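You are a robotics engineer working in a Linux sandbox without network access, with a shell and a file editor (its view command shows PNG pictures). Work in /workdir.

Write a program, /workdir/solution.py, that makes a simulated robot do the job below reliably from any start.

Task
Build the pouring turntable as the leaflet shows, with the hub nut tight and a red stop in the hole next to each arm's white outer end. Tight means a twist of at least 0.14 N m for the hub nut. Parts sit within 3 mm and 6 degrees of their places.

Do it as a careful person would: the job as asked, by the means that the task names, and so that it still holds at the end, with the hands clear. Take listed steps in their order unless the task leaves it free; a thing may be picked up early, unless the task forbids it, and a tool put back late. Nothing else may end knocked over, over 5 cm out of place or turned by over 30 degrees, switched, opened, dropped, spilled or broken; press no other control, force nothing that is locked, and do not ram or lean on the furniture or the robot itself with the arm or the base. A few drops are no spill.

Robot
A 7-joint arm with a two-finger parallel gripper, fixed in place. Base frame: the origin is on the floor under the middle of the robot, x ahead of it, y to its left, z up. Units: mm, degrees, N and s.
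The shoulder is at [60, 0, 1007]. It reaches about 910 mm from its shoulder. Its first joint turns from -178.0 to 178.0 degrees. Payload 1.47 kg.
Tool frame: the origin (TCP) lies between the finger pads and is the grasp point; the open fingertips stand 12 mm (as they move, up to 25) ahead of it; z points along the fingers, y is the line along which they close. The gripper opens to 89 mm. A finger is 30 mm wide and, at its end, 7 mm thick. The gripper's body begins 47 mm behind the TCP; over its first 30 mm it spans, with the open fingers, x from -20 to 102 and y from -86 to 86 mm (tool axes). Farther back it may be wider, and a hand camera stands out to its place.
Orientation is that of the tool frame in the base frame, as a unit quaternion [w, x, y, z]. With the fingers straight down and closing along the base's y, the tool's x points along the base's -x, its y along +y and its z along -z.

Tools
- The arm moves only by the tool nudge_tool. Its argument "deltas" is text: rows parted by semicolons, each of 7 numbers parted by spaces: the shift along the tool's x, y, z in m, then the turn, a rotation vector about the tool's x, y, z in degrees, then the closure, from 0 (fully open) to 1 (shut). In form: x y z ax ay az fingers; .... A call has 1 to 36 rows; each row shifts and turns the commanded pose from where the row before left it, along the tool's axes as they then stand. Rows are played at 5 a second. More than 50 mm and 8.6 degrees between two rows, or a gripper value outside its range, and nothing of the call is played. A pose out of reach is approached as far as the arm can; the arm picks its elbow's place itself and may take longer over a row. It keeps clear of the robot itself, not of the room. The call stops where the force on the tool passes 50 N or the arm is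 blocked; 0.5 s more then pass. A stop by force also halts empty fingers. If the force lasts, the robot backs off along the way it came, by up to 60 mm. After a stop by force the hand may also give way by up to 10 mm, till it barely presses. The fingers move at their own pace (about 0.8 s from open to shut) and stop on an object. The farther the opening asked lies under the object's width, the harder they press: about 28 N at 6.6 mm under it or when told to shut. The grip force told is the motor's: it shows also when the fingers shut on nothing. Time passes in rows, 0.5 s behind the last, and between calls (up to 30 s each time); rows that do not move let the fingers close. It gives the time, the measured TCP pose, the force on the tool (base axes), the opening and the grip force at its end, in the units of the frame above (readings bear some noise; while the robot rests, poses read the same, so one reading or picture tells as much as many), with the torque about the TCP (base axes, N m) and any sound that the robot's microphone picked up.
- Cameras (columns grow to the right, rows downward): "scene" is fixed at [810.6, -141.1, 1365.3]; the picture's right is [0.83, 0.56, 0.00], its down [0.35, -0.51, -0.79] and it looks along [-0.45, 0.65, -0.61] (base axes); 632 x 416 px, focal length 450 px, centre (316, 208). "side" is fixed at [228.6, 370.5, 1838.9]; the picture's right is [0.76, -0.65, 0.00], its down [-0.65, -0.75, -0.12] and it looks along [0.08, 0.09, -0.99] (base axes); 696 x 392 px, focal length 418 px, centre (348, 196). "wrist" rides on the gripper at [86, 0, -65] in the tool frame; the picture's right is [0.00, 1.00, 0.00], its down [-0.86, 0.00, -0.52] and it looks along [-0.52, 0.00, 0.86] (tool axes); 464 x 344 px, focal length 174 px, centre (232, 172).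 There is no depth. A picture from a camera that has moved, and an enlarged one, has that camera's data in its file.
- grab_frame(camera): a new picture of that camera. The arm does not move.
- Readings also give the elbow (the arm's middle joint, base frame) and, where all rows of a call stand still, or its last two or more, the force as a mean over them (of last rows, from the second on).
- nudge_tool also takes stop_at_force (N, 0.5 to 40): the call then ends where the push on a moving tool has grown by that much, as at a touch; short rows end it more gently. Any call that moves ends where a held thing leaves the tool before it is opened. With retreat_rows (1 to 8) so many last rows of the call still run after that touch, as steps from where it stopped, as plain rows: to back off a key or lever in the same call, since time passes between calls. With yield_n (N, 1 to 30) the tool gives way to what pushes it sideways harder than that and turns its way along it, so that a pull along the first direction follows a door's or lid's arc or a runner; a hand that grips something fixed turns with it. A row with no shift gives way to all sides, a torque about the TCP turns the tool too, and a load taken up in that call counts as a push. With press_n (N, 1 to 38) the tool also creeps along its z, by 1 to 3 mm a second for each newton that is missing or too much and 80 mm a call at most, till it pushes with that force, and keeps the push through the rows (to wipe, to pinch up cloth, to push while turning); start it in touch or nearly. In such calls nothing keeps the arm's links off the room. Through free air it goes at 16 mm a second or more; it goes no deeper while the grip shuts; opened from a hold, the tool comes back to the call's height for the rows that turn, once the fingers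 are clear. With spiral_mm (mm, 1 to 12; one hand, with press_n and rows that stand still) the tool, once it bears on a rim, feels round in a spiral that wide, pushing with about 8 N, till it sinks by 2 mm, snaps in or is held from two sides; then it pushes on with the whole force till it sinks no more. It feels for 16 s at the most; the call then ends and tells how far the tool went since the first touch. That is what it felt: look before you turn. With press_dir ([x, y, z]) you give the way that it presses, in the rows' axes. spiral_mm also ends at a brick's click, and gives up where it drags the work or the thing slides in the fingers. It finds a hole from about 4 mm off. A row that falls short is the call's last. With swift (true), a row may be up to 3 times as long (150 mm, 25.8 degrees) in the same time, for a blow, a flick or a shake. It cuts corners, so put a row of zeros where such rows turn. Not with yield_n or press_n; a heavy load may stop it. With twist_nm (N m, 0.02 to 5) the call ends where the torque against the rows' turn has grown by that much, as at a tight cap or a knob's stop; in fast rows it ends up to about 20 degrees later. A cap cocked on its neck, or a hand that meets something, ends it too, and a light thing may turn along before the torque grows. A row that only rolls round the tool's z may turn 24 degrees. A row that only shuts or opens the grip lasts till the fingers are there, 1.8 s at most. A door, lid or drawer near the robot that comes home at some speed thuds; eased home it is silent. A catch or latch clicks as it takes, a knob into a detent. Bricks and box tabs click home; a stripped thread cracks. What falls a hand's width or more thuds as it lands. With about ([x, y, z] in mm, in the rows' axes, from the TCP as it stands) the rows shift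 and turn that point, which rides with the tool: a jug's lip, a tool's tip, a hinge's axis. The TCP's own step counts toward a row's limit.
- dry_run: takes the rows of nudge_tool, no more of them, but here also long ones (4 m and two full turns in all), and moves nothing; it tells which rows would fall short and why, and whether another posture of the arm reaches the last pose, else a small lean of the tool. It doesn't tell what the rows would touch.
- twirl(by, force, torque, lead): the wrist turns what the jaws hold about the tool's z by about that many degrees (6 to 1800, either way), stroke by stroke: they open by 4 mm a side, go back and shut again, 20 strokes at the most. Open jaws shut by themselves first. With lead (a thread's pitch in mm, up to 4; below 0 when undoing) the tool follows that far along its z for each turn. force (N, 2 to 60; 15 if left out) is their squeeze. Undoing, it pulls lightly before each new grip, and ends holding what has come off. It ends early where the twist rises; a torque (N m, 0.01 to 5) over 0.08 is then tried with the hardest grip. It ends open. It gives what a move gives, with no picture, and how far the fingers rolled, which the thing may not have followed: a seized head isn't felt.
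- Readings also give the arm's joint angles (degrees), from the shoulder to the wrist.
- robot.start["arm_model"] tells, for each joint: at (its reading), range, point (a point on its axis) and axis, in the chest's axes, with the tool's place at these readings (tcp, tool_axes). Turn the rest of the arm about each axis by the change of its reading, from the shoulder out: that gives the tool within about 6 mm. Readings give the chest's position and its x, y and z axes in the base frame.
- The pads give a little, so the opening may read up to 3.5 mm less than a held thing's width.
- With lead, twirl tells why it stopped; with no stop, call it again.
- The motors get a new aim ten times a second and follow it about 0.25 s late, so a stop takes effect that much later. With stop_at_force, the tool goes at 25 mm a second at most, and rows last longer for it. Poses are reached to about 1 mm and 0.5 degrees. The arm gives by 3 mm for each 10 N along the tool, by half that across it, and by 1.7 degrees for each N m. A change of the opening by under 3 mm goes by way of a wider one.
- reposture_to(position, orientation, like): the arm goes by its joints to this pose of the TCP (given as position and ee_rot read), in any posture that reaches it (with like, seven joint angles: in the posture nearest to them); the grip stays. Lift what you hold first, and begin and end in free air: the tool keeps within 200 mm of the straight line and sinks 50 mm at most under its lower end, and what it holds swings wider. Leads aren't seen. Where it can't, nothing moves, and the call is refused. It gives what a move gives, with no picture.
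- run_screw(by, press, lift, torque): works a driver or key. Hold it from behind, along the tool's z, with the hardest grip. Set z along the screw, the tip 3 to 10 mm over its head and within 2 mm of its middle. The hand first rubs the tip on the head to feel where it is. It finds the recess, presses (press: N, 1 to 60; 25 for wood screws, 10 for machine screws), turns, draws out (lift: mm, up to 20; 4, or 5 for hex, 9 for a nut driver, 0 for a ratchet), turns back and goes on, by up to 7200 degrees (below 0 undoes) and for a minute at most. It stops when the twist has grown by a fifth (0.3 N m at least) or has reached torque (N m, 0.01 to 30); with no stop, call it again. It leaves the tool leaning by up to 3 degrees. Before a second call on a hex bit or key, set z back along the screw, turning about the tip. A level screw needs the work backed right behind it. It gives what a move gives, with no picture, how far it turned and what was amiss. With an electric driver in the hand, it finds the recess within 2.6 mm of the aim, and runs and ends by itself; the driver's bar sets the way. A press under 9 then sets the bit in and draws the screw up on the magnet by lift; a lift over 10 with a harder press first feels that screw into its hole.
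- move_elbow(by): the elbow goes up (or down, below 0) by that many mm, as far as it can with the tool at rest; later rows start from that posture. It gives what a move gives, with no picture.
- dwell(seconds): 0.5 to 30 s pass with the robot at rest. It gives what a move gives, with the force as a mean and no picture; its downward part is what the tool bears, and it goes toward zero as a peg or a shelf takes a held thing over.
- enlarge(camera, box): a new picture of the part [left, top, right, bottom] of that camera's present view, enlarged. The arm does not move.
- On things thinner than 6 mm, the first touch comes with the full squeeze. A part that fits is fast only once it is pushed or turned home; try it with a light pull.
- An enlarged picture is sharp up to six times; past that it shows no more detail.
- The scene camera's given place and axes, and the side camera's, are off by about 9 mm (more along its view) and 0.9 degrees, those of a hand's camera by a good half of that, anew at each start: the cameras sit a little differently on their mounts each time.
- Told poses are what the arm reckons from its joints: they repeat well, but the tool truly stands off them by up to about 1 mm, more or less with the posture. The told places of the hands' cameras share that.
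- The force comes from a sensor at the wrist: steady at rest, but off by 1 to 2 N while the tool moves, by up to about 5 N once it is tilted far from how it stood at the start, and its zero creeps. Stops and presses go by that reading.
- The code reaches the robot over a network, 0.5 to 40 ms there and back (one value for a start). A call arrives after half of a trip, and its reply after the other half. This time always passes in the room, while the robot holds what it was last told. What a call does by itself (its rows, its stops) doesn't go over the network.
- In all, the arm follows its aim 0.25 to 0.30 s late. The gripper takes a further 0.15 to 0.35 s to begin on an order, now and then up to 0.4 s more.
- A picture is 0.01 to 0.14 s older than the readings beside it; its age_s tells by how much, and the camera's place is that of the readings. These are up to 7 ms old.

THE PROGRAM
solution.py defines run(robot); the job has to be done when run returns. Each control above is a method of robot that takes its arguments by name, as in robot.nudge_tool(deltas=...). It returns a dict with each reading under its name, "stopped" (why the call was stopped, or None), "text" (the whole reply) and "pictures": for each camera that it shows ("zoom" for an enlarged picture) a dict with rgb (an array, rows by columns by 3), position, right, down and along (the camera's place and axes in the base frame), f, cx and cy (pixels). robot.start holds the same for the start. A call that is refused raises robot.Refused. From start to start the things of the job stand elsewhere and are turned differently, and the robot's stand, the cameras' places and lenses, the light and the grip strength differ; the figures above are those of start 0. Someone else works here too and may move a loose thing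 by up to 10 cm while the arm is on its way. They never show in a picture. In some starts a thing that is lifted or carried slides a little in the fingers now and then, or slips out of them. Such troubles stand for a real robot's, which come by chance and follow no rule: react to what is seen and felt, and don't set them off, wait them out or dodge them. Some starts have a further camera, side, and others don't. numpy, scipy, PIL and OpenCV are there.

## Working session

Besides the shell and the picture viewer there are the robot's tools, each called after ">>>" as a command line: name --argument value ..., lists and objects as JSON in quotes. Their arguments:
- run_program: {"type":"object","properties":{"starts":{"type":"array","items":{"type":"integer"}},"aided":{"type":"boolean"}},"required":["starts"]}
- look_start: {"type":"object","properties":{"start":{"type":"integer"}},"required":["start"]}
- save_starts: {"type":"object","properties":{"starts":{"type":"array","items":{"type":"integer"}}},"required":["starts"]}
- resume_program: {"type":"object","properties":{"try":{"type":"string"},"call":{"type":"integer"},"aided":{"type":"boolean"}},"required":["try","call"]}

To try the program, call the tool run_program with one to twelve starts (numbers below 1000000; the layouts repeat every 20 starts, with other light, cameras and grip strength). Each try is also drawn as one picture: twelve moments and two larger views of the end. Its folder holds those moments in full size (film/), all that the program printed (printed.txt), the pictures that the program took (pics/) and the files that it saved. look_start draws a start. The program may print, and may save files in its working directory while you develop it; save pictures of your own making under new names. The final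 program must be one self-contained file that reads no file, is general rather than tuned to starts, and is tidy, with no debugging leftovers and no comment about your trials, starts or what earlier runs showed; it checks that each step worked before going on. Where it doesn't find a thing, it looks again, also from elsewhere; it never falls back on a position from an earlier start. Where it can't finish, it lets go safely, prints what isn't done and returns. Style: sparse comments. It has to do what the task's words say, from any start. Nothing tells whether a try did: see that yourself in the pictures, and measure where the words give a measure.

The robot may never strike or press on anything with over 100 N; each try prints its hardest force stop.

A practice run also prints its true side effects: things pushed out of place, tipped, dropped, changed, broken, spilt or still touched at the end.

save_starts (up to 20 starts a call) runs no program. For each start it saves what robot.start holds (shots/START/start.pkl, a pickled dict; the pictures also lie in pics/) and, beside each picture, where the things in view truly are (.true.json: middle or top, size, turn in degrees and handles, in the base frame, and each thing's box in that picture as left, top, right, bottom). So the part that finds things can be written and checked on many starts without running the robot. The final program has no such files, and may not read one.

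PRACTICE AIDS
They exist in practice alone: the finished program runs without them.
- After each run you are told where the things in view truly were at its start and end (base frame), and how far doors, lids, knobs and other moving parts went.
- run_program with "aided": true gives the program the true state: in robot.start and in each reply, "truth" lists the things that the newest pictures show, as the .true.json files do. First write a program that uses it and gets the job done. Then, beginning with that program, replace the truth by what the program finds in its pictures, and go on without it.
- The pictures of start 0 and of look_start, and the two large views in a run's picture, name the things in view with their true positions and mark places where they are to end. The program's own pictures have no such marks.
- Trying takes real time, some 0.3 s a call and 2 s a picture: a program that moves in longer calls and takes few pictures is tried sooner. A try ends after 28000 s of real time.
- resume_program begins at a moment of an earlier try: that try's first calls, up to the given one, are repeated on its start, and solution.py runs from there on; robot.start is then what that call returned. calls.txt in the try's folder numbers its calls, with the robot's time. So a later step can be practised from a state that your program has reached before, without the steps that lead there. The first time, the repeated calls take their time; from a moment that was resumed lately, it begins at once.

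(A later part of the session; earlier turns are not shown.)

```bash
cd /workdir/dev; cat p3_fit.py p4_parts.py
```

```text
# ---------------------------------------------------------------- outlines and their fit
# An outline is rows of (point, tangent, tone). The tone is the colour step that is expected from
# the tangent's right to its left; zeros take any edge.

BLUR = 0.3  # pixels by which a whole outline may seem too wide
ANY, BRIGHT = np.zeros(3), unit(np.ones(3))
RED, YELLOW = unit(np.array([2.0, -1, -1])), unit(np.array([1.0, 0.3, -1.3]))


def circle(centre, radius, n, tone=ANY):
    a = np.arange(n) * 2 * np.pi / n
    out = np.column_stack([np.cos(a), np.sin(a), 0 * a])
    return np.hstack([centre + radius * out, np.cross(Z, out), np.tile(tone, (n, 1))])


def segment(a, b, n, tone=ANY):
    a, b = np.array(a, float), np.array(b, float)
    t = (np.arange(n)[:, None] + 0.5) / n
    return np.hstack([a + t * (b - a), np.tile([*unit(b - a), *tone], (n, 1))])


def moved(outline, pose):
    return np.hstack([pose(outline[:, :3]), outline[:, 3:6] @ pose.R.T, outline[:, 6:]])


def silhouette(profile, eye, tone):
    """The outer contour of a turned body; profile is (radius, z) from bottom to top."""
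    radii, heights = np.array(profile, float).T
    corners = np.array([(0, heights[0]), *profile, (0, heights[-1])], float)
    normals = unit(np.diff(corners, axis=0)[:, ::-1] * [1, -1])
    rows = []
    for k, (r, z) in enumerate(profile):
        ring = circle(z * Z, r, int(min(12 + 4 * r, 120)), tone)
        out, sight = np.cross(ring[:, 3:6], Z), eye - ring[:, :3]
        below, above = (((n[0] * out + n[1] * Z) * sight).sum(1) > 0 for n in normals[k:k + 2])
        ring[below, 3:6] *= -1
        rows.append(ring[below != above])
        nr, nz = normals[k + 1]
        cos = (r - nz * (eye[2] - z) / nr) / (np.hypot(*eye[:2]) + 1e-6) if nr > 0.1 else 2
        if abs(cos) < 1:
            for sign in (1, -1):
                out = level(heading(eye) + sign * np.degrees(np.arccos(cos)))
                a, b = (c[0] * out + c[1] * Z for c in corners[k + 1:k + 3][::sign])
                rows.append(segment(a, b, int(norm(np.cross(b - a, unit(eye - a))) / 1.2) + 1, tone))
    rows = np.vstack(rows)
    if len(profile) < 3:
        return rows
    ray = rows[:, None, :3] + np.arange(-36, 37, 1.5)[:, None] * unit(eye - rows[:, :3])[:, None]
    body = np.interp(ray[..., 2], heights + 1e-3 * np.arange(len(radii)), radii, left=0, right=0)
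    return rows[(np.hypot(ray[..., 0], ray[..., 1]) > body - 0.2).all(1)]


def box_edges(low, high, eye, tone):
    """The edges of a box that face the eye; tone is that of its outer contour."""
    ends, rows = np.array([low, high], float), []
    for k in range(3):
        i, j = (k + 1) % 3, (k + 2) % 3
        for m, n in np.ndindex(2, 2):
            a, b = ends.copy()
            a[i], a[j] = b[i], b[j] = ends[m, i], ends[n, j]
            faces = [(eye[i] - a[i]) * (m - 0.5) > 0, (eye[j] - a[j]) * (n - 0.5) > 0]
            if np.cross(b - a, ends.mean(0) - a) @ (eye - a) < 0:
                a, b = b, a
            if any(faces):
                rows.append(segment(a, b, int(norm(b - a) / 3), ANY if all(faces) else tone))
    return np.vstack(rows)


def edge_steps(view, outline, span):
    """The strength of the edge across each outline point, at offsets of up to span pixels."""
    uv = view.pixels(outline[:, :3])
    along = unit(view.pixels(outline[:, :3] + 0.1 * outline[:, 3:6]) - uv)
    across = along[:, ::-1] * [1, -1]
    offsets = np.arange(-round(span) - 2, round(span) + 2.1, 0.5)
    strip = uv[:, None] + offsets[:, None] * across[:, None]
    colours = sum(view.sample(strip + k * along[:, None]) for k in (-1.5, 0, 1.5)) / 3
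    step = 2 * gaussian_filter1d(colours, 1.5, axis=1, order=1)
    tone = outline[:, None, 6:]
    return uv, across, offsets, np.where(tone.any(2), (step * tone).sum(2), np.linalg.norm(step, axis=2))


def edge_score(kind, pose, view):
    outline = moved(kind.outline(pose.inv(view.pose.p))[::2], pose)
    return (edge_steps(view, outline, 2)[3].max(1).clip(0, 8) * view.shows(outline[:, :3])).sum()


def best_turn(kind, pose, views, turns):
    """The pose, turned about its axis so that its outline lies on the strongest edges."""
    poses = (pose @ Pose(0 * Z, rot(turn * Z)) for turn in turns)
    return max(poses, key=lambda pose: sum(edge_score(kind, pose, view) for view in views))


def find_edges(view, outline, span):
    """For each outline point the nearby edge: its pixel, its normal and a weight."""
    uv, across, offsets, step = edge_steps(view, outline, span)
    peak = (step >= np.roll(step, 1, 1)) & (step >= np.roll(step, -1, 1)) & (abs(offsets) <= span)
    k = np.argmax(peak * np.sqrt(step.clip(0)) * np.exp(-0.5 * (offsets / span) ** 2), 1).clip(1, len(offsets) - 2)
    a, b, c = (step[np.arange(len(k)), k + d] for d in (-1, 0, 1))
    offset = offsets[k] + (0.25 * (a - c) / np.minimum(a - 2 * b + c, -1e-6)).clip(-0.5, 0.5)
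    weight = peak[np.arange(len(k)), k] * np.clip((b - 1.2) / 3, 0, 1)
    return uv + offset[:, None] * across, across, weight


def solve(misfit, x, weight, scale, slack):
    """Robust least squares with a Gaussian prior; edge errors count as partly shared."""
    r, stiffness = misfit(x), 1 / np.square(slack)
    J = np.column_stack([(misfit(x + d) - r) / 0.01 for d in 0.01 * np.eye(len(x))])
    step = np.zeros(len(x))
    for _ in range(5):
        w = weight / (1 + ((r + J @ step) / scale) ** 2)
        w *= 300 / max(w.sum(), 30) / max(1.0, scale)
        step = -np.linalg.solve((J.T * w) @ J + np.diag(stiffness), (J.T * w) @ r + stiffness * x)
    return x + step


def fit(kind, guess, views, slack, axes=np.eye(3), spans=(4, 2.5, 1.5, 0.8, 0.5), front=()):
    """The pose near guess that matches the pictures, and the share of the outline that does.

    slack is how far the guess may be off, along and then about the axes; parts in front hide it."""
    pivot = guess(kind.middle)

    def pose_at(x):
        R = rot(axes @ x[3:6]) @ guess.R
        return Pose(pivot + axes @ x[:3] - R @ kind.middle, R)

    x, share = np.zeros(7), 0.0
    for span in spans:
        pose, found = pose_at(x), []
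        for view in views:
            outline = kind.outline(pose.inv(view.pose.p))
            outline = outline[view.shows(pose(outline[:, :3]), front)]
            pixels = max(2.0, span * view.f / max(norm(view.pose.p - pivot), 50))
            if len(outline) > 8:
                found.append((view, outline[:, :3], *find_edges(view, moved(outline, pose), pixels)))
        if not found:
            return guess, 0.0

        def misfit(x):
            at = pose_at(x)
            return np.concatenate([((v.pixels(at(p)) - uv) * n).sum(1) for v, p, uv, n, _ in found]) + x[6]

        weight = np.concatenate([f[-1] for f in found])
        x = solve(misfit, x, weight, pixels / 4, (*slack, BLUR))
        share = float((weight * (abs(misfit(x)) < max(0.7, pixels / 2.5))).sum() / max(len(weight), 40))
    return pose_at(x), share


# ---------------------------------------------------------------- the parts
# A part's origin is the middle of its underside. Heights on the spindle count from the base's plate.

PLATE_RADIUS, PLATE_HEIGHT, SPINDLE_TOP = 84.0, 20.0, 60.0
BOARD_LOW, BOARD_HIGH, BOARD_THICKNESS = np.array([-439.5, -189.7]), np.array([439.5, 149.8]), 11.0
CELL, RELEASE = 1.5, 7.0
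PROPPED = [0 * Z] + [tilt * level(a + tilt) for tilt in (15, 32) for a in range(0, 360, 45)]


def turned(profile, gap=3.5):
    """Points on a turned body whose profile is (radius, z) from bottom to top."""
    corners, rings = np.array([*profile, (0, profile[-1][1])], float), []
    for a, b in zip(corners, corners[1:]):
        for r, z in np.linspace(a, b, int(norm(b - a) / gap) + 1, endpoint=False):
            rings.append(circle(z * Z, r, int(2 * np.pi * r / gap) + 3)[:, :3])
    return np.vstack(rings)


def block(low, high, gap=3.5, top=True):
    """Points on the sides and the top of a box."""
    axes = [np.linspace(a, b, int((b - a) / gap) + 2) for a, b in zip(low, high)]
    points = np.stack(np.meshgrid(*axes), -1).reshape(-1, 3)
    return points[(points == high)[:, :2 + top].any(1) | (points == low)[:, :2].any(1)]


class Kind:
    """How a part looks, how the pads may lie on its patch (x, z), and how it goes home."""
    turns, least_score, least_share, slack = (0,), 0.5, 0.45, (6, 6, 0.05, 1, 1, 5)
    tilts, shifts, depths = (0, 10, 20, 30, 40), (0, -5, -10), (0, 1.5, 3, 4.5, 6, 7.5, 9, 12)
    sides, leans, bite = (0,), (0,), 2
    rolls = seat_rolls = range(0, 360, 10)
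    round, rests, props, rises, drop, sink, touch = False, [0 * Y], (), (0,), 0.0, 2.0, 3

    def mask(self, colours):
        return hue_mask(colours, *self.hue)

    def scores(self, colours, hidden):
        """How well the part, at each of its turns, matches a view from above."""
        mask, n = np.where(hidden, 0.35, self.mask(colours)), int(self.radius / CELL) + 6
        y, x = np.mgrid[-n:n + 1, -n:n + 1] * CELL
        if mask.max() < 0.5:
            return 0 * mask[None]
        scores = []
        for turn in self.turns:
            inside = self.covers(*np.moveaxis(np.stack([x, y, x], -1) @ rot(turn * Z), -1, 0)[:2]).astype(np.uint8)
            near, far = (cv2.dilate(inside, np.ones((3, 3), np.uint8), iterations=k) for k in (2, 4))
            kernel = inside / inside.sum() - 0.7 * (far - near) / (far - near).sum()
            scores.append(cv2.filter2D(mask, -1, kernel))
        return np.array(scores)

    def covers(self, x, y):
        return np.hypot(x, y) < self.radius

    def guesses(self, pose, views):
        return [pose]

    @cached_property
    def grip(self):
        return np.mean(self.patch, 0)[1] * Z

    def fingertips(self, tilt, shift, depth, side):
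        return Pose(self.grip, tool_turn(side, tilt)) @ Pose([-shift, 0, depth])

    @cached_property
    def holds(self):
        """Poses of the tool on the part, before any roll, and their costs."""
        choices = np.array(list(product(self.tilts, self.shifts, self.depths, self.sides)))
        tips = Pose.stack([self.fingertips(*choice) for choice in choices])
        q = tips.inv(np.array([(x, 0, z) for x, z in self.patch]))
        cover = (np.minimum(15 - abs(q[..., 0]), -q[..., 2]) / self.bite).clip(0, 1).sum(1)
        cover /= cover.max()
        costs = 2.5 * (1 - cover) ** 2 + 0.006 * abs(choices[:, 1])
        return tips[cover > 0.25] @ Pose(-fingertip(self.width) * Z), costs[cover > 0.25]

    def turned_by(self, rolls):
        return Pose.stack([turned_about(self.grip, rot(roll * Z) @ rot(-lean * Y)) for roll in rolls for lean in self.leans])


class Base(Kind):
    name, middle = "base", 0 * Z
    body = turned([(92, -PLATE_HEIGHT), (92, 0), (6, 0), (6, 50), (4, 50), (4, SPINDLE_TOP)], 4.5)

    def outline(self, eye):
        return circle(0 * Z, PLATE_RADIUS, 120, BRIGHT)


class Cage(Kind):
    name, count, hue, turns = "cage", 1, (186, 25, 0.25, 2), range(0, 60, 5)
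    radius, seen_at, middle, width, entry, touch = 82, 8, 11 * Z, 32, 60, 9
    rings, props = [68 * level(a) for a in range(0, 360, 60)], PROPPED
    patch = [(0, z) for z in np.arange(6, 16.1, 1)]
    body = np.vstack([turned([(16, 0), (16, 16)])] + [turned([(13.4, 0), (13.4, 11)]) + c for c in rings]
                     + [block((16, -4, 5), (55, 4, 5.5)) @ rot(a * Z) for a in range(0, 360, 60)])

    def covers(self, x, y):
        a = np.radians(wrap(np.degrees(np.arctan2(y, x)), 60))
        x, y = np.hypot(x, y) * [np.cos(a), np.sin(a)]
        return (np.hypot(x, y) < 16) | ((abs(y) < 4) & (x < 56)) | (abs(np.hypot(x - 68, y) - 11.5) < 3)

    def outline(self, eye):
        rows = [circle(16 * Z, 6.4, 30, -BRIGHT), circle(16 * Z, 16, 40)]
        for c in self.rings:
            rows += [moved(silhouette([(13.4, 0), (13.4, 11)], eye - c, -RED)[::2], Pose(c)), circle(c + 11 * Z, 10.1, 20)]
        return np.vstack(rows)


class Ball(Kind):
    name, count, least_share, round = "ball", 6, 0.4, True
    radius, seen_at, middle, width, entry, drop, sink = 9.5, 9.5, 9.5 * Z, 19, 6, 8.0, 0.0
    tilts, shifts, leans, bite, rises = (0,), (0, -4, 4, -7, 7, -9, 9), range(-24, 25, 8), 7, (0, 3, 6)
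    patch = [(0, 9.5)]
    slack = (4, 4, 0.05, 0.01, 0.01, 0.01)
    body = turned([(9.5 * np.sin(a), 9.5 - 9.5 * np.cos(a)) for a in np.linspace(0.1, 3, 9)])

    def scores(self, colours, hidden):
        """A ball is grey, with a glint that outshines it all round."""
        sharp, soft = (cv2.GaussianBlur(np.log(colours.mean(2) + 15), (0, 0), blur) for blur in (0.7, 1.1))
        rim = np.max([np.roll(soft, np.round(3 * level(a)[:2]).astype(int), (0, 1)) for a in range(0, 360, 30)], 0)
        tinted = ring_mean(hue_mask(colours, 0, 999, 0.2, 2), 0, 7, CELL)
        return (0.12 + 2 * (sharp - rim) - tinted)[None] * ~hidden

    def guesses(self, pose, views):
        return [pose] + [pose + 4 * level(a) for a in range(0, 360, 60)]

    def outline(self, eye):
        sight = eye - self.middle
        sine = self.radius / norm(sight)
        rim = circle(self.radius * sine * Z, self.radius * np.sqrt(1 - sine ** 2), 48)
        return moved(rim, Pose(self.middle, swing(Z, unit(sight))))

    def in_ring(self, centre, views):
        """A ball in one of the cage's rings hides the far side of that ring."""
        rim = np.vstack([circle(centre + z * Z, r, 72)[:, :3] for r, z in ((12.4, 11), (11.6, 11), (10.8, 11), (10.1, 9.5))])
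        ball, teal = centre + self.middle - rim, []
        for view in views:
            sight = unit(view.pose.p - rim)
            behind = rim[(norm(np.cross(sight, ball)) < 8.6) & (dot(sight, ball) > 0) & view.shows(rim)]
            if len(behind):
                teal += list(CAGE.mask(view.sample(view.pixels(behind)[None]))[0])
        if not teal or 0.2 < np.mean(teal) < 0.8: note("  ring", len(teal), float(np.mean(teal or [9])))
        return len(teal) > 3 and bool(np.mean(teal) < 0.45)


class Platter(Kind):
    name, count, hue = "platter", 1, (39, 9, 0.18, 0.6)
    radius, seen_at, middle, width, entry, touch = 95, 6, 8 * Z, 32, 41, 9
    seat_rolls, props = range(0, 360, 90), PROPPED
    pins = [r * level(a) for a in range(0, 360, 90) for r in (44, 74)]
    patch = [(0, z) for z in np.arange(10, 30.1, 2)]
    body = np.vstack([turned([(95, 0), (95, 8)], 6), turned([(16, 8), (16, 30)])]
                     + [turned([(3, 8), (3, 19)]) + c for c in pins])

    def outline(self, eye):
        pins = [moved(silhouette([(3, 8), (3, 17.5)], eye - c, -unit(YELLOW + BRIGHT)), Pose(c)) for c in self.pins]
        return np.vstack([silhouette([(95, 0), (95, 8)], eye, YELLOW), circle(30 * Z, 6.35, 30, -BRIGHT),
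                          circle(30 * Z, 16, 40), *pins])

    def guesses(self, pose, views):
        pose = fit(self, pose, views, (6, 6, 0.05, 0.1, 0.1, 0.01), spans=(6, 3, 1.5))[0]
        turns = np.arange(0, 90, 1.0)
        posts = np.array([[rot(turn * Z) @ (c + z * Z) for c in self.pins for z in (10, 14, 18)] for turn in turns])
        wood = sum(self.mask(view.sample(view.pixels(pose(posts)))).mean(1) for view in views)
        dark = sum(np.log(view.sample(view.pixels(pose(posts))) + 10).mean((1, 2)) for view in views)
        return [pose @ Pose([0, 0, 0], rot(turns[gaussian_filter1d(wood + dark, 1, mode="wrap").argmin()] * Z))]


class Turned(Kind):
    """A round part, which may stand, lean or lie."""
    round, tilts, shifts = True, range(-180, 180, 10), (0, -5, 5, -10, 10)

    def tilted(self, pose, view, tilt, step):
        """Poses with this tilt that rest on the same ground as pose, and are seen at the same place."""
        rise = -((self.body - self.middle) @ rot(tilt * Y)[2]).min()
        middle = view.at_height(pose(self.seen_at * Z), pose.p[2] + rise)
        turns = (rot(yaw * Z) @ rot(tilt * Y) for yaw in range(0, 360 if tilt % 180 else 1, step))
        return [Pose(middle - R @ self.middle, R) for R in turns]


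class Nut(Turned):
    name, count, hue, least_score, least_share = "hub nut", 1, (42, 14, 0.42, 2), 0.35, 0.5
    rests = [0 * Y, 90 * Y]
    radius, seen_at, middle, width, entry, drop = 14.5, 15, 11.3 * Z, 30, 4, 6.5
    profile = [(9, 0), (9, 5.3), (14.5, 5.3), (14.5, 17.3)]
    patch = [(0, z) for z in np.arange(5.3, 17.4, 1)]
    slack = (6, 6, 5, 15, 15, 15)
    body = turned([(9, 0), (9, 5), (15, 5.3), (15, 17.3)])

    def mask(self, colours):
        glare = hue_mask(colours, 56, 12, 0.2, 2) * (colours[..., 1] > 215)
        return np.maximum(super().mask(colours), glare)

    def outline(self, eye):
        rows = [silhouette(self.profile, eye, YELLOW)]
        for radius, z in (self.profile[-1], self.profile[0]):
            if (eye[2] - z) * np.sign(z - 1) > 0.15 * norm(eye):
                rows += [circle(z * Z, radius, 50), circle(z * Z, 4.2, 40)]
        return np.vstack(rows)

    def guesses(self, pose, views):
        return [guess for tilt in (0, 35, 65, 90, 180) for guess in self.tilted(pose, views[0], tilt, 20)]


class Beam(Kind):
    """One of the turntable's arms; x points to its white end."""
    name, count, hue, turns = "arm", 4, (21, 9, 0.24, 0.66), range(0, 180, 6)
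    sides, rolls, seat_rolls, depths = (0, 180), (0,), (0,), (0, 1.5, 3, 4.5, 6)
    tilts, shifts = (*range(-32, 33, 8), -44, 44, -56, 56), (0, -10, 10, -25, 25, -35, 40, 55, 70)
    radius, seen_at, middle, width, entry, sink, touch = 54, 10, 7 * Z, 24, 11, 1.0, 4
    holes = [(-39, 3.3), (-9, 3.3), (17, 4.3), (40, 4.3)]
    patch = [(x, z) for x in np.arange(-50, 51, 4) for z in (1, 4, 7, 10, 13)]
    grip = np.array([-18.0, 0, 7])
    slack, props = (6, 6, 4, 3, 5, 5), list(product((0, 45, 90, -45), (0, 20, -20), (0,)))
    flip = turned_about(middle, rot(180 * X))
    body = block((-52, -12, 0), (52, 12, 14))

    def fingertips(self, tilt, shift, depth, side):
        """They stay above the arm's underside, as it may lie on another."""
        return Pose(self.grip + [shift, 0, 15 * abs(np.sin(np.radians(tilt))) - depth], tool_turn(side, tilt))

    def covers(self, x, y):
        return (abs(x) < 49) & (abs(y) < 12)

    def outline(self, eye):
        if eye[2] < 7:
            return moved(self.outline(self.flip(eye)), self.flip)
        rows, side = [box_edges((-52, -12, 0), (52, 12, 14), eye, ANY)], np.copysign(1, eye[1])
        if eye[2] > 14 + 0.25 * norm(eye):
            rows += [segment((46.5, 12, 14), (46.5, -12, 14), 16, BRIGHT)]
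            rows += [circle(np.array([x, 0, 14]), r, 20, -BRIGHT) for x, r in self.holes]
        if abs(eye[1]) > 12 + 0.5 * norm(eye):
            rows += [segment((46.5, 12 * side, 7 - 7 * side), (46.5, 12 * side, 7 + 7 * side), 10, BRIGHT)]
        return np.vstack(rows)

    def guesses(self, pose, views):
        return [pose @ Pose([3, 0, 0]), pose @ Pose([-3, 0, 0], rot(180 * Z))]


class Edgewise(Beam):
    """An arm on its narrow side. It is set down aslant, and so falls flat."""
    width, grip, rests = 14, 13 * Z, [45 * X, -45 * X]
    shifts, depths = range(-50, 51, 10), Kind.depths
    patch = [(x, z) for x in np.arange(-50, 51, 4) for z in (6, 9, 12, 15, 18)]

    @cached_property
    def holds(self):
        tools, costs = Beam.holds.func(self)
        sides = Pose.stack([turned_about(self.middle, rot(turn * X)) for turn in (90, -90)])
        return (sides[:, None] @ tools).flat, np.tile(costs, 2)


class Stop(Turned):
    name, count, hue, rests = "stop", 4, (1, 11, 0.45, 2), [90 * Y, 0 * Y]
    radius, seen_at, middle, width, entry, drop, sink = 8, 18, 23 * Z, 16, 10, 2.0, 0.0
    profile = [(2.5, 0), (4, 2.5), (4, 12), (8, 12), (8, 32.5), (6.5, 34)]
    patch = [(0, z) for z in np.arange(12, 32.1, 2)]
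    slack = (4, 4, 4, 12, 12, 12)
    body = turned(profile, 2.5)

    def outline(self, eye):
        rows = [silhouette(self.profile, eye, RED)]
        if eye[2] > 60:
            rows += [circle(34 * Z, 6.5, 20)]
        if eye[2] < -0.8 * norm(eye):
            rows += [circle(0 * Z, 2.5, 8), circle(12 * Z, 4, 12)]
        return np.vstack(rows)

    def guesses(self, pose, views):
        """For each likely tilt, the poses that cover the most red."""
        pin, head = turned([(2, 1), (2, 10)], 2.5), turned([(6.5, 13), (6.5, 33)], 4.5)
        best = []
        for tilt in (0, 50, 90, 180)[:2 + len(views)]:
            poses = self.tilted(pose, views[0], tilt, 15)
            red = sum(self.mask(view.sample(view.pixels(np.array([p(points) for p in poses])))).mean(1)
                      for view in views for points in (pin, head, head))
            best += [poses[k] for k in np.argsort(-red)[:2]]
        return best


class Holder(Kind):
    name, count, hue, turns, least_score = "holder", 4, (37, 9, 0.18, 0.55), range(0, 90, 15), 0.65
    radius, seen_at, middle = 19, 12, 7 * Z
    slack = (6, 6, 0.5, 0.1, 0.1, 5)
    body = block((-13, -13, 0), (13, 13, 14))

    def covers(self, x, y):
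        return (np.maximum(abs(x), abs(y)) < 13) & (np.hypot(x, y) > 8)

    def outline(self, eye):
        return box_edges((-13, -13, 0), (13, 13, 14), eye, YELLOW)


CAGE, BALL, PLATTER, NUT, BEAM, STOP, HOLDER = KINDS = Cage(), Ball(), Platter(), Nut(), Beam(), Stop(), Holder()


class Part:
    def __init__(self, kind, pose, share=1.0):
        if kind.round:
            pose = Pose(pose.p, swing(Z, pose.axis) @ rot(heading(pose.axis) * Z))
        if kind is BEAM and pose.axis[2] < 0:
            pose = pose @ kind.flip
        self.kind, self.pose, self.share = kind, pose, share

    @property
    def middle(self):
        return self.pose(self.kind.middle)

    @property
    def body(self):
        return self.pose(self.kind.body)


class Seat(Part):
    """Where a part belongs on its parent; the root is the cage or the platter that it turns with."""
    share = 1.0

    def __init__(self, kind, parent, offset):
        self.kind, self.parent, self.offset, self.filled = kind, parent, offset, False
        self.root = parent.root if parent and parent.parent else self

    @property
    def pose(self):
        return self.parent.pose @ self.offset if self.parent else self.offset

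    @property
    def goal(self):
        """Where the part is let go."""
        return self.pose + self.kind.drop * Z


class Deck(Platter):
    """The platter with the arms that are on it."""

    def __init__(self, arms):
        self.arms = arms

    def outline(self, eye):
        rows = super().outline(eye)
        for arm in self.arms:
            rows = rows[~BEAM.covers(*arm.inv(rows[:, :3]).T[:2]) & (norm(rows[:, :2]) > 20)]
        return np.vstack([rows] + [moved(BEAM.outline(arm.inv(eye)), arm) for arm in self.arms])


class Board(Kind):
    """The board under the base; its frame has the origin below the spindle and y towards the leaflet."""
    middle = 0 * Z

    def outline(self, eye):
        edges = box_edges((*BOARD_LOW, -BOARD_THICKNESS), (*BOARD_HIGH, 0), eye, -BRIGHT)
        return edges[edges[:, 6:].any(1)][::2]


BOARD, BASE, EDGEWISE = Board(), Base(), Edgewise()
```

```bash
cd /workdir/dev; cat p5_scene.py
```

```text
# ---------------------------------------------------------------- the bench

def find_base(view, height):
    """Places where the base's plate may be; it is known by the dark rim round it."""
    points = grid(Pose(view.pose.p * [1, 1, 0] + height * Z), (-600, -600), (600, 600), 2.0)
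    uv = view.pixels(points)
    slope = np.stack(np.gradient(cv2.GaussianBlur(np.log(view.sample(uv).mean(2) + 10), (0, 0), 0.8)), -1)
    slope /= norm(slope)[..., None] + 0.02
    out, radii = np.moveaxis(np.mgrid[-96:97:2, -96:97:2], 0, -1), PLATE_RADIUS + np.arange(-8, 9, 2)
    rings = [abs(norm(out) - radius) < 2 for radius in radii]
    scores = -np.array([sum(cv2.filter2D(slope[..., k], -1, ring * unit(out)[..., k] / ring.sum()) for k in (0, 1))
                        for ring in rings])
    reach, eye = norm((points - SHOULDER)[..., :2]), view.pose.p
    spots = peaks(scores.max(0) * (view.margin(uv) > 15) * (reach > 300) * (reach < 850), 0.35, 50, 3)
    return [eye + (points[y, x] - eye) * PLATE_RADIUS / radii[scores[:, y, x].argmax()] for y, x in spots]


def finger_edges(opening):
    w, tip = opening / 2, fingertip(opening)
    lines = [((13.3, w + 2, tip), (13.3, w + 5.5, tip), 8), ((-11, w, tip - 1.5), (11, w, tip - 1.5), 25),
             ((-14.4, w, tip - 28), (-14.4, w, tip - 5), 25), ((15, w + 7.25, tip - 1), (15, w + 7.25, tip - 8), 12)]
    left = [segment(b, a, n, -BRIGHT) for a, b, n in lines]
    return np.vstack(left + [segment(a * (1 - 2 * Y), b * (1 - 2 * Y), n, -BRIGHT) for a, b, n in lines])


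def calibrate(camera, base_views, finger_views, base):
    """Finds the camera's true mount, and the base, from views of the base's plate and of the fingers."""
    def place(x):
        camera.mount = Pose(x[3:6], rot(x[6:]))
        return ([circle(base + x[:3], PLATE_RADIUS, 120, BRIGHT)] * len(base_views)
                + [moved(finger_edges(view.opening), view.tool) for view in finger_views])

    x, camera.mount = np.zeros(9), Pose(0 * Z)
    seen = [min(find_base(view, base[2]) or [base], key=lambda p: norm(p - base)) for view in base_views]
    outlines = [circle(p, PLATE_RADIUS, 120, BRIGHT) for p in seen]
    for k, span in enumerate((10, 10, 6, 4, 8, 4, 3, 3)):
        views = base_views + finger_views * (k > 3)
        found = [find_edges(view, outline, span) for view, outline in zip(views, outlines)]
        weight = np.concatenate([f[2] * (view.shows(outline[:, :3]) if view in base_views else 1)
                                 for view, outline, f in zip(views, outlines, found)])

        def misfit(x):
            return np.concatenate([((view.pixels(outline[:, :3]) - uv) * n).sum(1)
                                   for view, outline, (uv, n, _) in zip(views, place(x), found)])

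        x = solve(misfit, x, weight, span / 4 if k else 20, [50, 50, 50, 8, 8, 8, 1, 1, 1])
        outlines = place(x)
    return base + x[:3], float((weight * (abs(misfit(x)) < 1.5)).sum() / max(weight.sum(), 80 * len(base_views)))


def find_board(view, base):
    """The board's frame; the camera's colour cast is taken from its grey."""
    origin = base - PLATE_HEIGHT * Z
    guess = best_turn(BOARD, Pose(origin), [view], bearing(base) - 90 + np.arange(-80, 80, 0.5))
    board = fit(BOARD, guess, [view], (0.1, 0.1, 0.1, 0.01, 0.01, 2), spans=(8, 4))[0]
    grey = view.sample(view.pixels(grid(board, BOARD_LOW + 30, BOARD_HIGH - 30, 15))).reshape(-1, 3) + 1
    view.camera.gain /= np.median(grey / grey.mean(1, keepdims=True), 0)
    return Pose(origin, rot(heading(board.R[:, 0]) * Z))


class Bench:
    """What is known of the board and of the parts that lie about or have been fitted."""
    LOW, HIGH = np.array([-560.0, -250.0]), np.array([560.0, 185.0])

    def __init__(self, board):
        self.board, self.loose, self.clutter = board, [], board.p
        self.wanted_gap = 1.0
        self.base = Seat(BASE, None, board + PLATE_HEIGHT * Z)
        self.base.filled = True
        self.cage = Seat(CAGE, self.base, Pose(0 * Z))
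        self.platter = Seat(PLATTER, self.base, Pose(2 * BALL.radius * Z, rot(45 * Z)))
        self.nut = Seat(NUT, self.platter, Pose(30.3 * Z))
        arms = [Seat(BEAM, self.platter, Pose(83 * level(a) + 8 * Z, rot(a * Z))) for a in range(0, 360, 90)]
        self.seats = [self.base, self.cage, *(Seat(BALL, self.cage, Pose(ring)) for ring in CAGE.rings),
                      self.platter, self.nut, *arms, *(Seat(STOP, arm, Pose([40, 0, 2])) for arm in arms)]
        self.rim = block((*BOARD_LOW, -4), (*BOARD_HIGH, 0), 3, top=False)

    @property
    def plate(self):
        return self.base.pose

    @property
    def fitted(self):
        return [seat for seat in self.seats if seat.filled]

    @property
    def free(self):
        return [seat for seat in self.seats if not seat.filled]

    def known(self, kind):
        return [part for part in self.loose if part.kind is kind and part.share > kind.least_share]

    def follow(self, root, pose):
        """Takes over where the cage or the platter is; the base may have slid under it."""
        self.base.offset += (pose.p - self.plate.p) * [1, 1, 0]
        root.offset = Pose(root.offset.p, rot(heading(pose.R[:, 0] @ self.plate.R) * Z))

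    def ground(self, points, inset=0.0):
        """The height of the table, the board or the turntable's top under points."""
        q, radius = self.board.inv(points)[..., :2], norm((points - self.plate.p)[..., :2])
        flat = self.board.p[2] - BOARD_THICKNESS * ((q < BOARD_LOW + inset) | (q > BOARD_HIGH - inset)).any(-1)
        return np.where(radius < 92 - inset, self.platter.pose.p[2] + 8 if self.platter.filled else self.plate.p[2], flat)

    def lift(self, body):
        return (body[:, 2] - self.ground(body, 2)).min()

    def supports(self, view, point, rise):
        """Heights of what a thing may rest on that is seen towards point, rise above its foot."""
        levels = (self.board.p[2] - BOARD_THICKNESS, self.board.p[2], float(self.ground(self.plate.p)))
        near = circle(0 * Z, 14, 6)[:, :3]
        return [z for z in levels if z in self.ground(view.at_height(point, z + rise) + near)] or levels[1:2]

    def overhead(self, point):
        """The fitted parts that can hide a thing at this point from above."""
        return [seat for seat in self.fitted if seat.root is self.platter and seat.pose.p[2] > point[2] + 8]

    def spot(self, kind, views, low, high, rise):
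        """Rough poses of what looks like this kind within a rectangle of the board's frame, rise above it."""
        frame = self.board + (rise + kind.seen_at) * Z
        points = grid(frame, low, high, CELL)
        colours, known = colours_at(views, points)
        hidden = np.zeros(known.shape, np.uint8)
        for body in [self.plate(Z * np.c_[0:61:5])] + [
                seat.body for seat in self.fitted if seat.kind is (PLATTER if kind is HOLDER else kind)]:
            cells = (frame.inv(views[0].at_height(body, frame.p[2]))[:, :2] - low) / CELL
            cv2.fillConvexPoly(hidden, cv2.convexHull(cells.round().astype(np.int32)), 1)
        scores = kind.scores(colours, cv2.dilate(hidden, np.ones((7, 7), np.uint8)) > 0)
        score = scores.max(0) * cv2.erode(known.astype(np.uint8), np.ones((9, 9), np.uint8))
        if rise:
            score *= norm((points - self.plate.p)[..., :2]) < 120
        spots = []
        for y, x in peaks(score, kind.least_score, min(1.5 * kind.radius, 22 if kind is BEAM else 120) / CELL, 24):
            point = points[y, x]
            if all(norm((pose(kind.body) - point)[:, :2]).min() > 7 for pose, _ in spots):
                if any(view.shows(point[None])[0] for view in views) and len(spots) < kind.count + 3:
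                    turn = kind.turns[scores[:, y, x].argmax()]
                    spots.append((Pose(point - kind.seen_at * Z, self.board.R @ rot(turn * Z)), score[y, x]))
        return spots

    def best_fits(self, kind, guesses, views, slack, spans, most_lift=3.5):
        """The three best fits; one that floats or sinks into the ground counts less."""
        fits = (fit(kind, guess, views, slack, spans=spans, front=self.overhead(guess(kind.middle))) for guess in guesses)
        return sorted(fits, key=lambda f: 0.3 * (not -3.5 < self.lift(f[0](kind.body)) < most_lift) - f[1])[:3]

    def propped(self, kind, guesses, views):
        """The best fit of a large part that may lean on something, from rough guesses."""
        slack, near = (10, 10, 12, 12, 12, 10), guesses[0](kind.middle)
        rough = self.best_fits(kind, guesses, views, slack, (16, 10, 6, 3), 25)
        guesses = [guess for pose, _ in rough for guess in kind.guesses(pose, views)]
        guesses += [part.pose for part in self.known(kind) if norm((part.middle - near)[:2]) < kind.radius / 2]
        return self.best_fits(kind, guesses, views, slack, (5, 2.5, 1.5, 0.8, 0.5), 25)[0]

    def measure(self, kind, spot, views):
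        """A spotted part, with its pose fitted to the pictures; it was spotted in the first."""
        def placed(rise, R):
            return [Pose(views[0].at_height(seen, z + rise + kind.seen_at) - kind.seen_at * R[:, 2], R)
                    for z in self.supports(views[0], seen, kind.seen_at)]

        seen = spot(kind.seen_at * Z)
        slacks = [np.multiply(kind.slack, [1, 1, 0.03, 0.1, 0.1, 1]), kind.slack][:len(views)]
        guesses = [guess for pose in placed(0, spot.R) for guess in kind.guesses(pose, views)]
        guesses = [pose for slack in slacks for pose, _ in self.best_fits(kind, guesses, views, slack, (5, 2.5))]
        pose, share = self.best_fits(kind, guesses, views, slacks[-1], (2.5, 1.5, 0.8, 0.5))[0]
        if share < 0.8 and kind.props:
            guesses = [pose for rise in (6, 24) for turn in kind.props for pose in placed(rise, spot.R @ rot(turn))]
            other, more = self.propped(kind, guesses, views)
            if more > share + 0.1:
                pose, share = other, more
        lift, middle = self.lift(pose(kind.body)), pose(kind.middle)
        if abs(lift) < 3.5:
            pose += views[0].at_height(middle, middle[2] - lift) - middle
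        return Part(kind, pose, share)

    def on_spindle(self, kind, views):
        """The best match for a part that has dropped onto the spindle."""
        if kind is NUT:
            guesses = self.nut.goal, self.nut.pose
            return Part(NUT, *self.best_fits(NUT, guesses, views, (2, 2, 4, 8, 8, 1), (4, 2, 1, 0.5))[0])
        guesses = [Pose(self.plate.p + (SPINDLE_TOP - 3) * Z, rot(tilt * level(a)) @ rot(turn * Z))
                   for tilt, a, turn in product((20, 35, 50), range(0, 360, 30), kind.turns[::3])]
        return Part(kind, *self.propped(kind, guesses, views))

    def find(self, kind, tiles, others, low, high):
        """The loose parts of a kind in a rectangle; the large ones are also sought at the turntable's height."""
        def same(part, view, better):
            body = part.body[view.shows(part.body)]
            return norm(better.middle - part.middle) < 12 or (
                len(body) and (kind.props or kind is NUT) and view.shows(body, [better]).mean() < 0.4)

        def showing(point, views):
            return max(views, key=lambda view: view.margin(view.pixels(point)) / view.f)

        wanted = any(seat.kind is kind for seat in self.free)
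        rises = [0] + [self.ground(self.plate.p) + 12 - self.board.p[2]] * bool(kind.props)
        fits, found = [], []
        for (group, rest), rise in product(((tiles, others), (others, tiles)), rises):
            if group and wanted or kind is HOLDER and group is tiles:
                for pose, score in self.spot(kind, group, low, high, rise):
                    if all(norm((p.middle - pose.p)[:2]) > 12 or rise and p.share < 0.6 for p, _ in fits):
                        part = self.measure(kind, pose, [showing(pose.p, group), *rest])
                        if part.share > kind.least_share or score > 0.8 and group is tiles:
                            fits.append((part, showing(pose.p, group)))
        elsewhere = any(norm((p.middle - self.plate.p)[:2]) > 30 and p.share > 0.7
                        for p in self.known(kind) + [p for p, _ in fits])
        if kind.count == 1 and wanted and self.free[0].kind is kind and not elsewhere and (low < 0).all() and (high > 0).all():
            tile = showing(self.plate.p, tiles)
            part = self.on_spindle(kind, [tile, *others])
            fits += [(part, tile)] * (part.share > 0.65)
        for part, view in sorted(fits, key=lambda f: -f[0].share):
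            if not any(same(part, view, better) for better in self.fitted + found if better.kind is kind):
                found.append(part)
        return found

    def scan(self, tiles, others=(), centre=None, half=0.0):
        """Renews the loose parts, all or those round a centre, from tiles of one view and other views."""
        low, high = self.LOW, self.HIGH
        spans = (8, 5, 3, 1.5) if centre is None else (3, 1.5)
        board, share = fit(BOARD, self.board, [*tiles, *others], (0.5, 0.5, 0.01, 0.001, 0.001, 0.3), spans=spans)
        if share > 0.45:
            self.board = board
        if centre is not None:
            middle = self.board.inv(centre)[:2]
            low, high = np.maximum(low, middle - half - 30), np.minimum(high, middle + half + 30)
        for kind in KINDS:
            found = self.find(kind, tiles, others, low, high)
            kept = [p for p in self.loose if p.kind is not kind or (
                centre is not None and abs(self.board.inv(p.middle)[:2] - middle).max() > half - kind.radius / 2
                and all(norm(p.middle - q.middle) > 15 for q in found))]
            self.loose = kept + found
        if centre is None:
            points = grid(self.board, BOARD_LOW, BOARD_HIGH, 2)
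            points = points[ring_mean(hue_mask(colours_at(tiles, points)[0], 0, 999, 0.16, 2), 0, 12, 2) > 0.12]
            self.clutter = points[cKDTree(self.obstacles()[:, :2]).query(points[:, :2])[0] > 20]

    def others(self, part):
        return [other for other in self.loose if part is None or other.pose is not part.pose]

    def obstacles(self, but=None):
        return np.vstack([self.board(self.rim)] + [part.body for part in self.others(but) + self.fitted])

    def parkings(self, part):
        """Poses at a free, flat place in easy reach in which a part can be set down and gripped anew."""
        kind = part.kind
        places = grid(self.board, BOARD_LOW + 50, BOARD_HIGH - 50, 10).reshape(-1, 3)
        room = cKDTree(np.vstack([self.obstacles(but=part), self.clutter])[:, :2]).query(places[:, :2])[0]
        room = np.minimum(room, norm((places - self.plate.p)[:, :2]) - 140)
        cost = abs(norm((places - SHOULDER)[:, :2]) - 540) + norm(places - part.middle) / 3
        place = places[np.argmin(cost - 30 * room.clip(None, max(kind.radius + 5, 55)))]
        aside = bearing(place) + np.copysign(90, wrap(bearing(place) - bearing(self.plate.p)))
        turns = [rot((aside + yaw) * Z) @ rot(rest) for rest in kind.rests for yaw in range(0, 360, 45)]
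        poses = [Pose(place - (R @ kind.middle) * [1, 1, 0] - (kind.body @ R[2]).min() * Z, R) for R in turns]
        return [part.pose] if kind.radius > room.max() else poses

    def threaded(self, part):
        """Whether a loose part is the nut, and sits on the spindle's thread."""
        off = part.middle - self.nut.middle
        return part.kind is NUT and norm(off[:2]) < 4 and abs(off[2]) < 12 and between(part.pose.axis, Z) < 8

    def in_the_way(self, part):
        """Whether a loose part lies on the turntable, or could hardly be gripped once the platter is on."""
        reach = norm((part.body - self.plate.p)[:, :2]).min()
        if part.kind in (BALL, HOLDER) or part.share <= part.kind.least_share or reach > 135 or self.threaded(part):
            return False
        if reach < 85 or part.middle[2] > self.plate.p[2] + 15:
            return True
        if part.kind is PLATTER or self.free[:1] != [self.platter]:
            return False
        self.platter.filled = True
        cost = min(plan_grasp(self, part, pose)[0] for pose in self.parkings(part)[::8])
        self.platter.filled = False
        note("  hemmed", part.kind.name, cost)
        return cost > 1.5

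    def topmost(self, part):
        """The part, or a loose one that lies on it."""
        plan = cKDTree(part.body[:, :2])
        for other in self.others(part):
            if other.kind is not HOLDER and other.share > 0.6 and other.middle[2] > part.middle[2] + 3:
                if (plan.query(other.body[:, :2])[0] < 1).sum() > 8:
                    return self.topmost(other)
        return part

    def adopt(self, part):
        """Counts a part other than the nut as fitted if it has dropped into a free seat."""
        for seat in self.free:
            if seat.kind is part.kind and seat.parent.filled and norm(part.middle - seat.middle) < 2.5:
                tilt, turn = between(part.pose.axis, Z), between(part.pose.R[:, 0], seat.pose.R[:, 0])
                if {CAGE: tilt < 2, PLATTER: tilt < 2, BEAM: max(tilt, turn) < 3.5, STOP: tilt < 7}.get(part.kind):
                    if seat is seat.root:
                        self.follow(seat, part.pose)
                    seat.filled, self.loose = True, self.others(part)
                    note("ADOPTED", part.kind.name)
                    return True
        return False

    def freeing_turn(self, part):
        """The turn of the platter that takes its arms farthest from a part beside it."""
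        arms = np.array([heading(seat.pose.R[:, 0]) for seat in self.fitted if seat.kind is BEAM])
        out, turns = part.middle - self.plate.p, np.arange(-180, 180, 5)
        if not len(arms) or norm(out) > 220 or out[2] > 20:
            return 0
        return turns[np.argmax(abs(wrap(arms + turns[:, None] - heading(out))).min(1).clip(0, 100) - abs(turns) / 9)]

    def way_out(self, part, tool):
        """The shortest level shift that brings a gripped part out from under the turntable."""
        above = [seat.body for seat in self.overhead(part.middle)]
        if above:
            roof, points = cKDTree(np.vstack(above)[:, :2]), self.obstacles(but=part)
            shifts = [length * level(yaw) for length in range(0, 61, 5) for yaw in range(0, 360 if length else 1, 20)]
            for shift in shifts:
                if roof.query((part.body + shift)[:, :2])[0].min() > 4:
                    body, hand = part.body + shift + 3 * Z, Pose.stack([tool + shift + 3 * Z])
                    if not shift.any() or (cKDTree(points).query(body)[0].min() > 2
                                           and self.clearance(hand, points, part.kind.width, part.kind.width) > 0):
                        return shift
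        return 0 * Z

    def clearance(self, tools, points, width, opening):
        """The least gaps round hands that shut from opening to width: to points, the ground and the leaflet."""
        boxes, gaps = hand_boxes(opening), np.full(len(tools.p), 8.0)
        boxes[:2, 0, 1], boxes[0, 1, 2] = width / 2, fingertip(width)
        for (low, high), spare in zip(boxes, (0, 0, 1, 2, 3, 5, 6, 8, 10)):
            box = tools(corners(low, high))
            q = self.board.inv(box)
            room = np.minimum(box[..., 2] - self.ground(box), 170 + 0.3 * q[..., 2] - q[..., 1])
            gaps = np.minimum(gaps, room.min(1) - spare)
            free = gaps > 0
            if not free.any():
                break
            near = (points > box[free].min((0, 1)) - spare - 8) & (points < box[free].max((0, 1)) + spare + 8)
            if near.all(1).any():
                q = tools[free].inv(points[near.all(1)])
                q[..., 1] = abs(q[..., 1])
                gaps[free] = np.minimum(gaps[free], norm(np.maximum(low - q, q - high).clip(0)).min(1) - spare)
        return gaps


# ---------------------------------------------------------------- choosing a grasp

BACK = 40.0


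def pose_cost(tools):
    tilt, hard = between(tools.axis, -Z), strain(tools)
    cost = 0.15 * (tilt / 30) ** 2 + 1.5 * hard ** 2 + 0.05 * (wrap(heading(tools.R[..., 0]) - bearing(tools.p)) / 90) ** 2
    return np.where((tilt < 62) & (hard < 1), cost, np.inf)


def with_gaps(bench, tools, costs, points, width, opening, bound):
    """The costs of poses with those of their tight gaps added; infinite from the bound on."""
    total, worth = np.full(len(costs), np.inf), costs < bound
    if worth.any():
        gaps = bench.clearance(tools[worth], points, width, opening)
        total[worth] = costs[worth] + np.where(gaps > 0.3, np.exp((1 - gaps.clip(0) / bench.wanted_gap) / 1.1), np.inf)
    return total


def seatings(kind, seat):
    """The poses in which a part may be let go at its seat, and their costs."""
    poses = seat @ kind.turned_by(kind.seat_rolls)
    rises = np.repeat(kind.rises, len(poses.p))
    return poses[np.tile(np.arange(len(poses.p)), len(kind.rises))] + rises[:, None] * Z, 0.1 * rises


def best_seating(bench, kind, grasp, seat):
    poses, costs = seatings(kind, seat)
    tools = poses @ grasp
    costs = with_gaps(bench, tools, costs + pose_cost(tools), bench.obstacles(), kind.width, kind.width + RELEASE, np.inf)
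    return poses[costs.argmin()] if costs.min() < np.inf else None


def unseen(bench, part, tools):
    """For each tool pose, whether the turntable would hide the part from the approaching camera."""
    cover = [seat.body for seat in bench.overhead(part.middle) if norm(part.middle - bench.plate.p) < 230]
    if not cover:
        return False
    sight = unit((tools @ Pose(-BACK * Z) @ CAMERA).p - part.middle)
    points = part.middle + np.arange(15, 90, 6)[:, None] * sight[..., None, :]
    return (cKDTree(np.vstack(cover)).query(points, distance_upper_bound=7)[0] < 7).any(-1)


def plan_grasp(bench, part, seat, axial=False):
    """The cheapest (cost, grasp, opening) that takes the part from where it is to the seat."""
    kind, points, best = part.kind, bench.obstacles(but=part), (np.inf, None, None)
    rolls = np.array(kind.rolls, float)
    if kind.round and between(part.pose.axis, Z) < 8:
        rolls += heading(bench.board.R[:, 0]) - heading(part.pose.R[:, 0])
    (holds, hold_costs), turns, (poses, rise_costs) = kind.holds, kind.turned_by(rolls), seatings(kind, seat)
    if axial:
        hold_costs = hold_costs + np.where((between(holds.axis, -Z) < 1) & (norm(holds.p[:, :2]) < 1), 0, np.inf)
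    if len(kind.seat_rolls) < len(kind.rolls):
        holds, hold_costs = (turns[:, None] @ holds).flat, np.tile(hold_costs, len(rolls))
        turns = kind.turned_by([0])
    grasps, places = turns @ holds[:, None], poses @ holds[:, None]
    picks = part.pose @ grasps
    pick_costs, place_costs = pose_cost(picks) + hold_costs[:, None], pose_cost(places) + rise_costs
    pick_costs += 1.5 * unseen(bench, part, picks)
    least = pick_costs.min(1) + place_costs.min(1)
    points = points[(norm(points - part.middle) < 230) | (norm(points - seat.p) < 230)]
    around = np.vstack([points, part.pose(kind.body[norm(kind.body[:, :2]) > 19 if kind in (CAGE, PLATTER) else []])])
    for k in np.argsort(least):
        if least[k] + 0.02 >= best[0]:
            break
        placing = None
        for play, extra in ((13, 0), (7, 0.25), (4, 1.0)):
            costs = with_gaps(bench, picks[k], pick_costs[k] + extra, around, kind.width, kind.width + play,
                              best[0] - place_costs[k].min())
            if costs.min() < np.inf and placing is None:
                placing = with_gaps(bench, places[k], place_costs[k], points, kind.width, kind.width + RELEASE,
                                    best[0] - pick_costs[k].min()).min()
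            if placing is not None and costs.min() + placing < best[0]:
                best = (costs.min() + placing, grasps[k, costs.argmin()], kind.width + play)
    return best


def plan_shove(bench, part):
    """The longest clear run of the shut fingers that pushes an arm lengthwise, but not towards the table's edge."""
    points, runs = bench.obstacles(but=part), []
    for side, tilt, turn, twist in product((0, 6, -6, 12, -12), (0, 20, 40, 55), (0, 180), (0, 90, -90)):
        yaw = heading(part.pose.R[:, 0]) + turn
        height = part.body[:, 2].min() + 3 + 15.5 * np.sin(np.radians(tilt))
        start = Pose([*part.middle[:2], height], rot(yaw * Z))(np.array([-66 if twist else -74, side, 0]))
        run = Pose.stack([Pose(start + s * level(yaw), tool_turn(yaw + twist, tilt)) for s in range(0, 81, 10)])
        run = run @ Pose(-fingertip(0) * Z)
        clear = (pose_cost(run) < np.inf) & (bench.clearance(run, points, 0, 0) > 0)
        clear &= bench.board.inv(run.p + 120 * level(yaw))[:, 1] > BOARD_LOW[1] - 20
        runs.append([run[k] for k in range(np.cumprod(clear).sum())])
    return max(runs, key=len)
```

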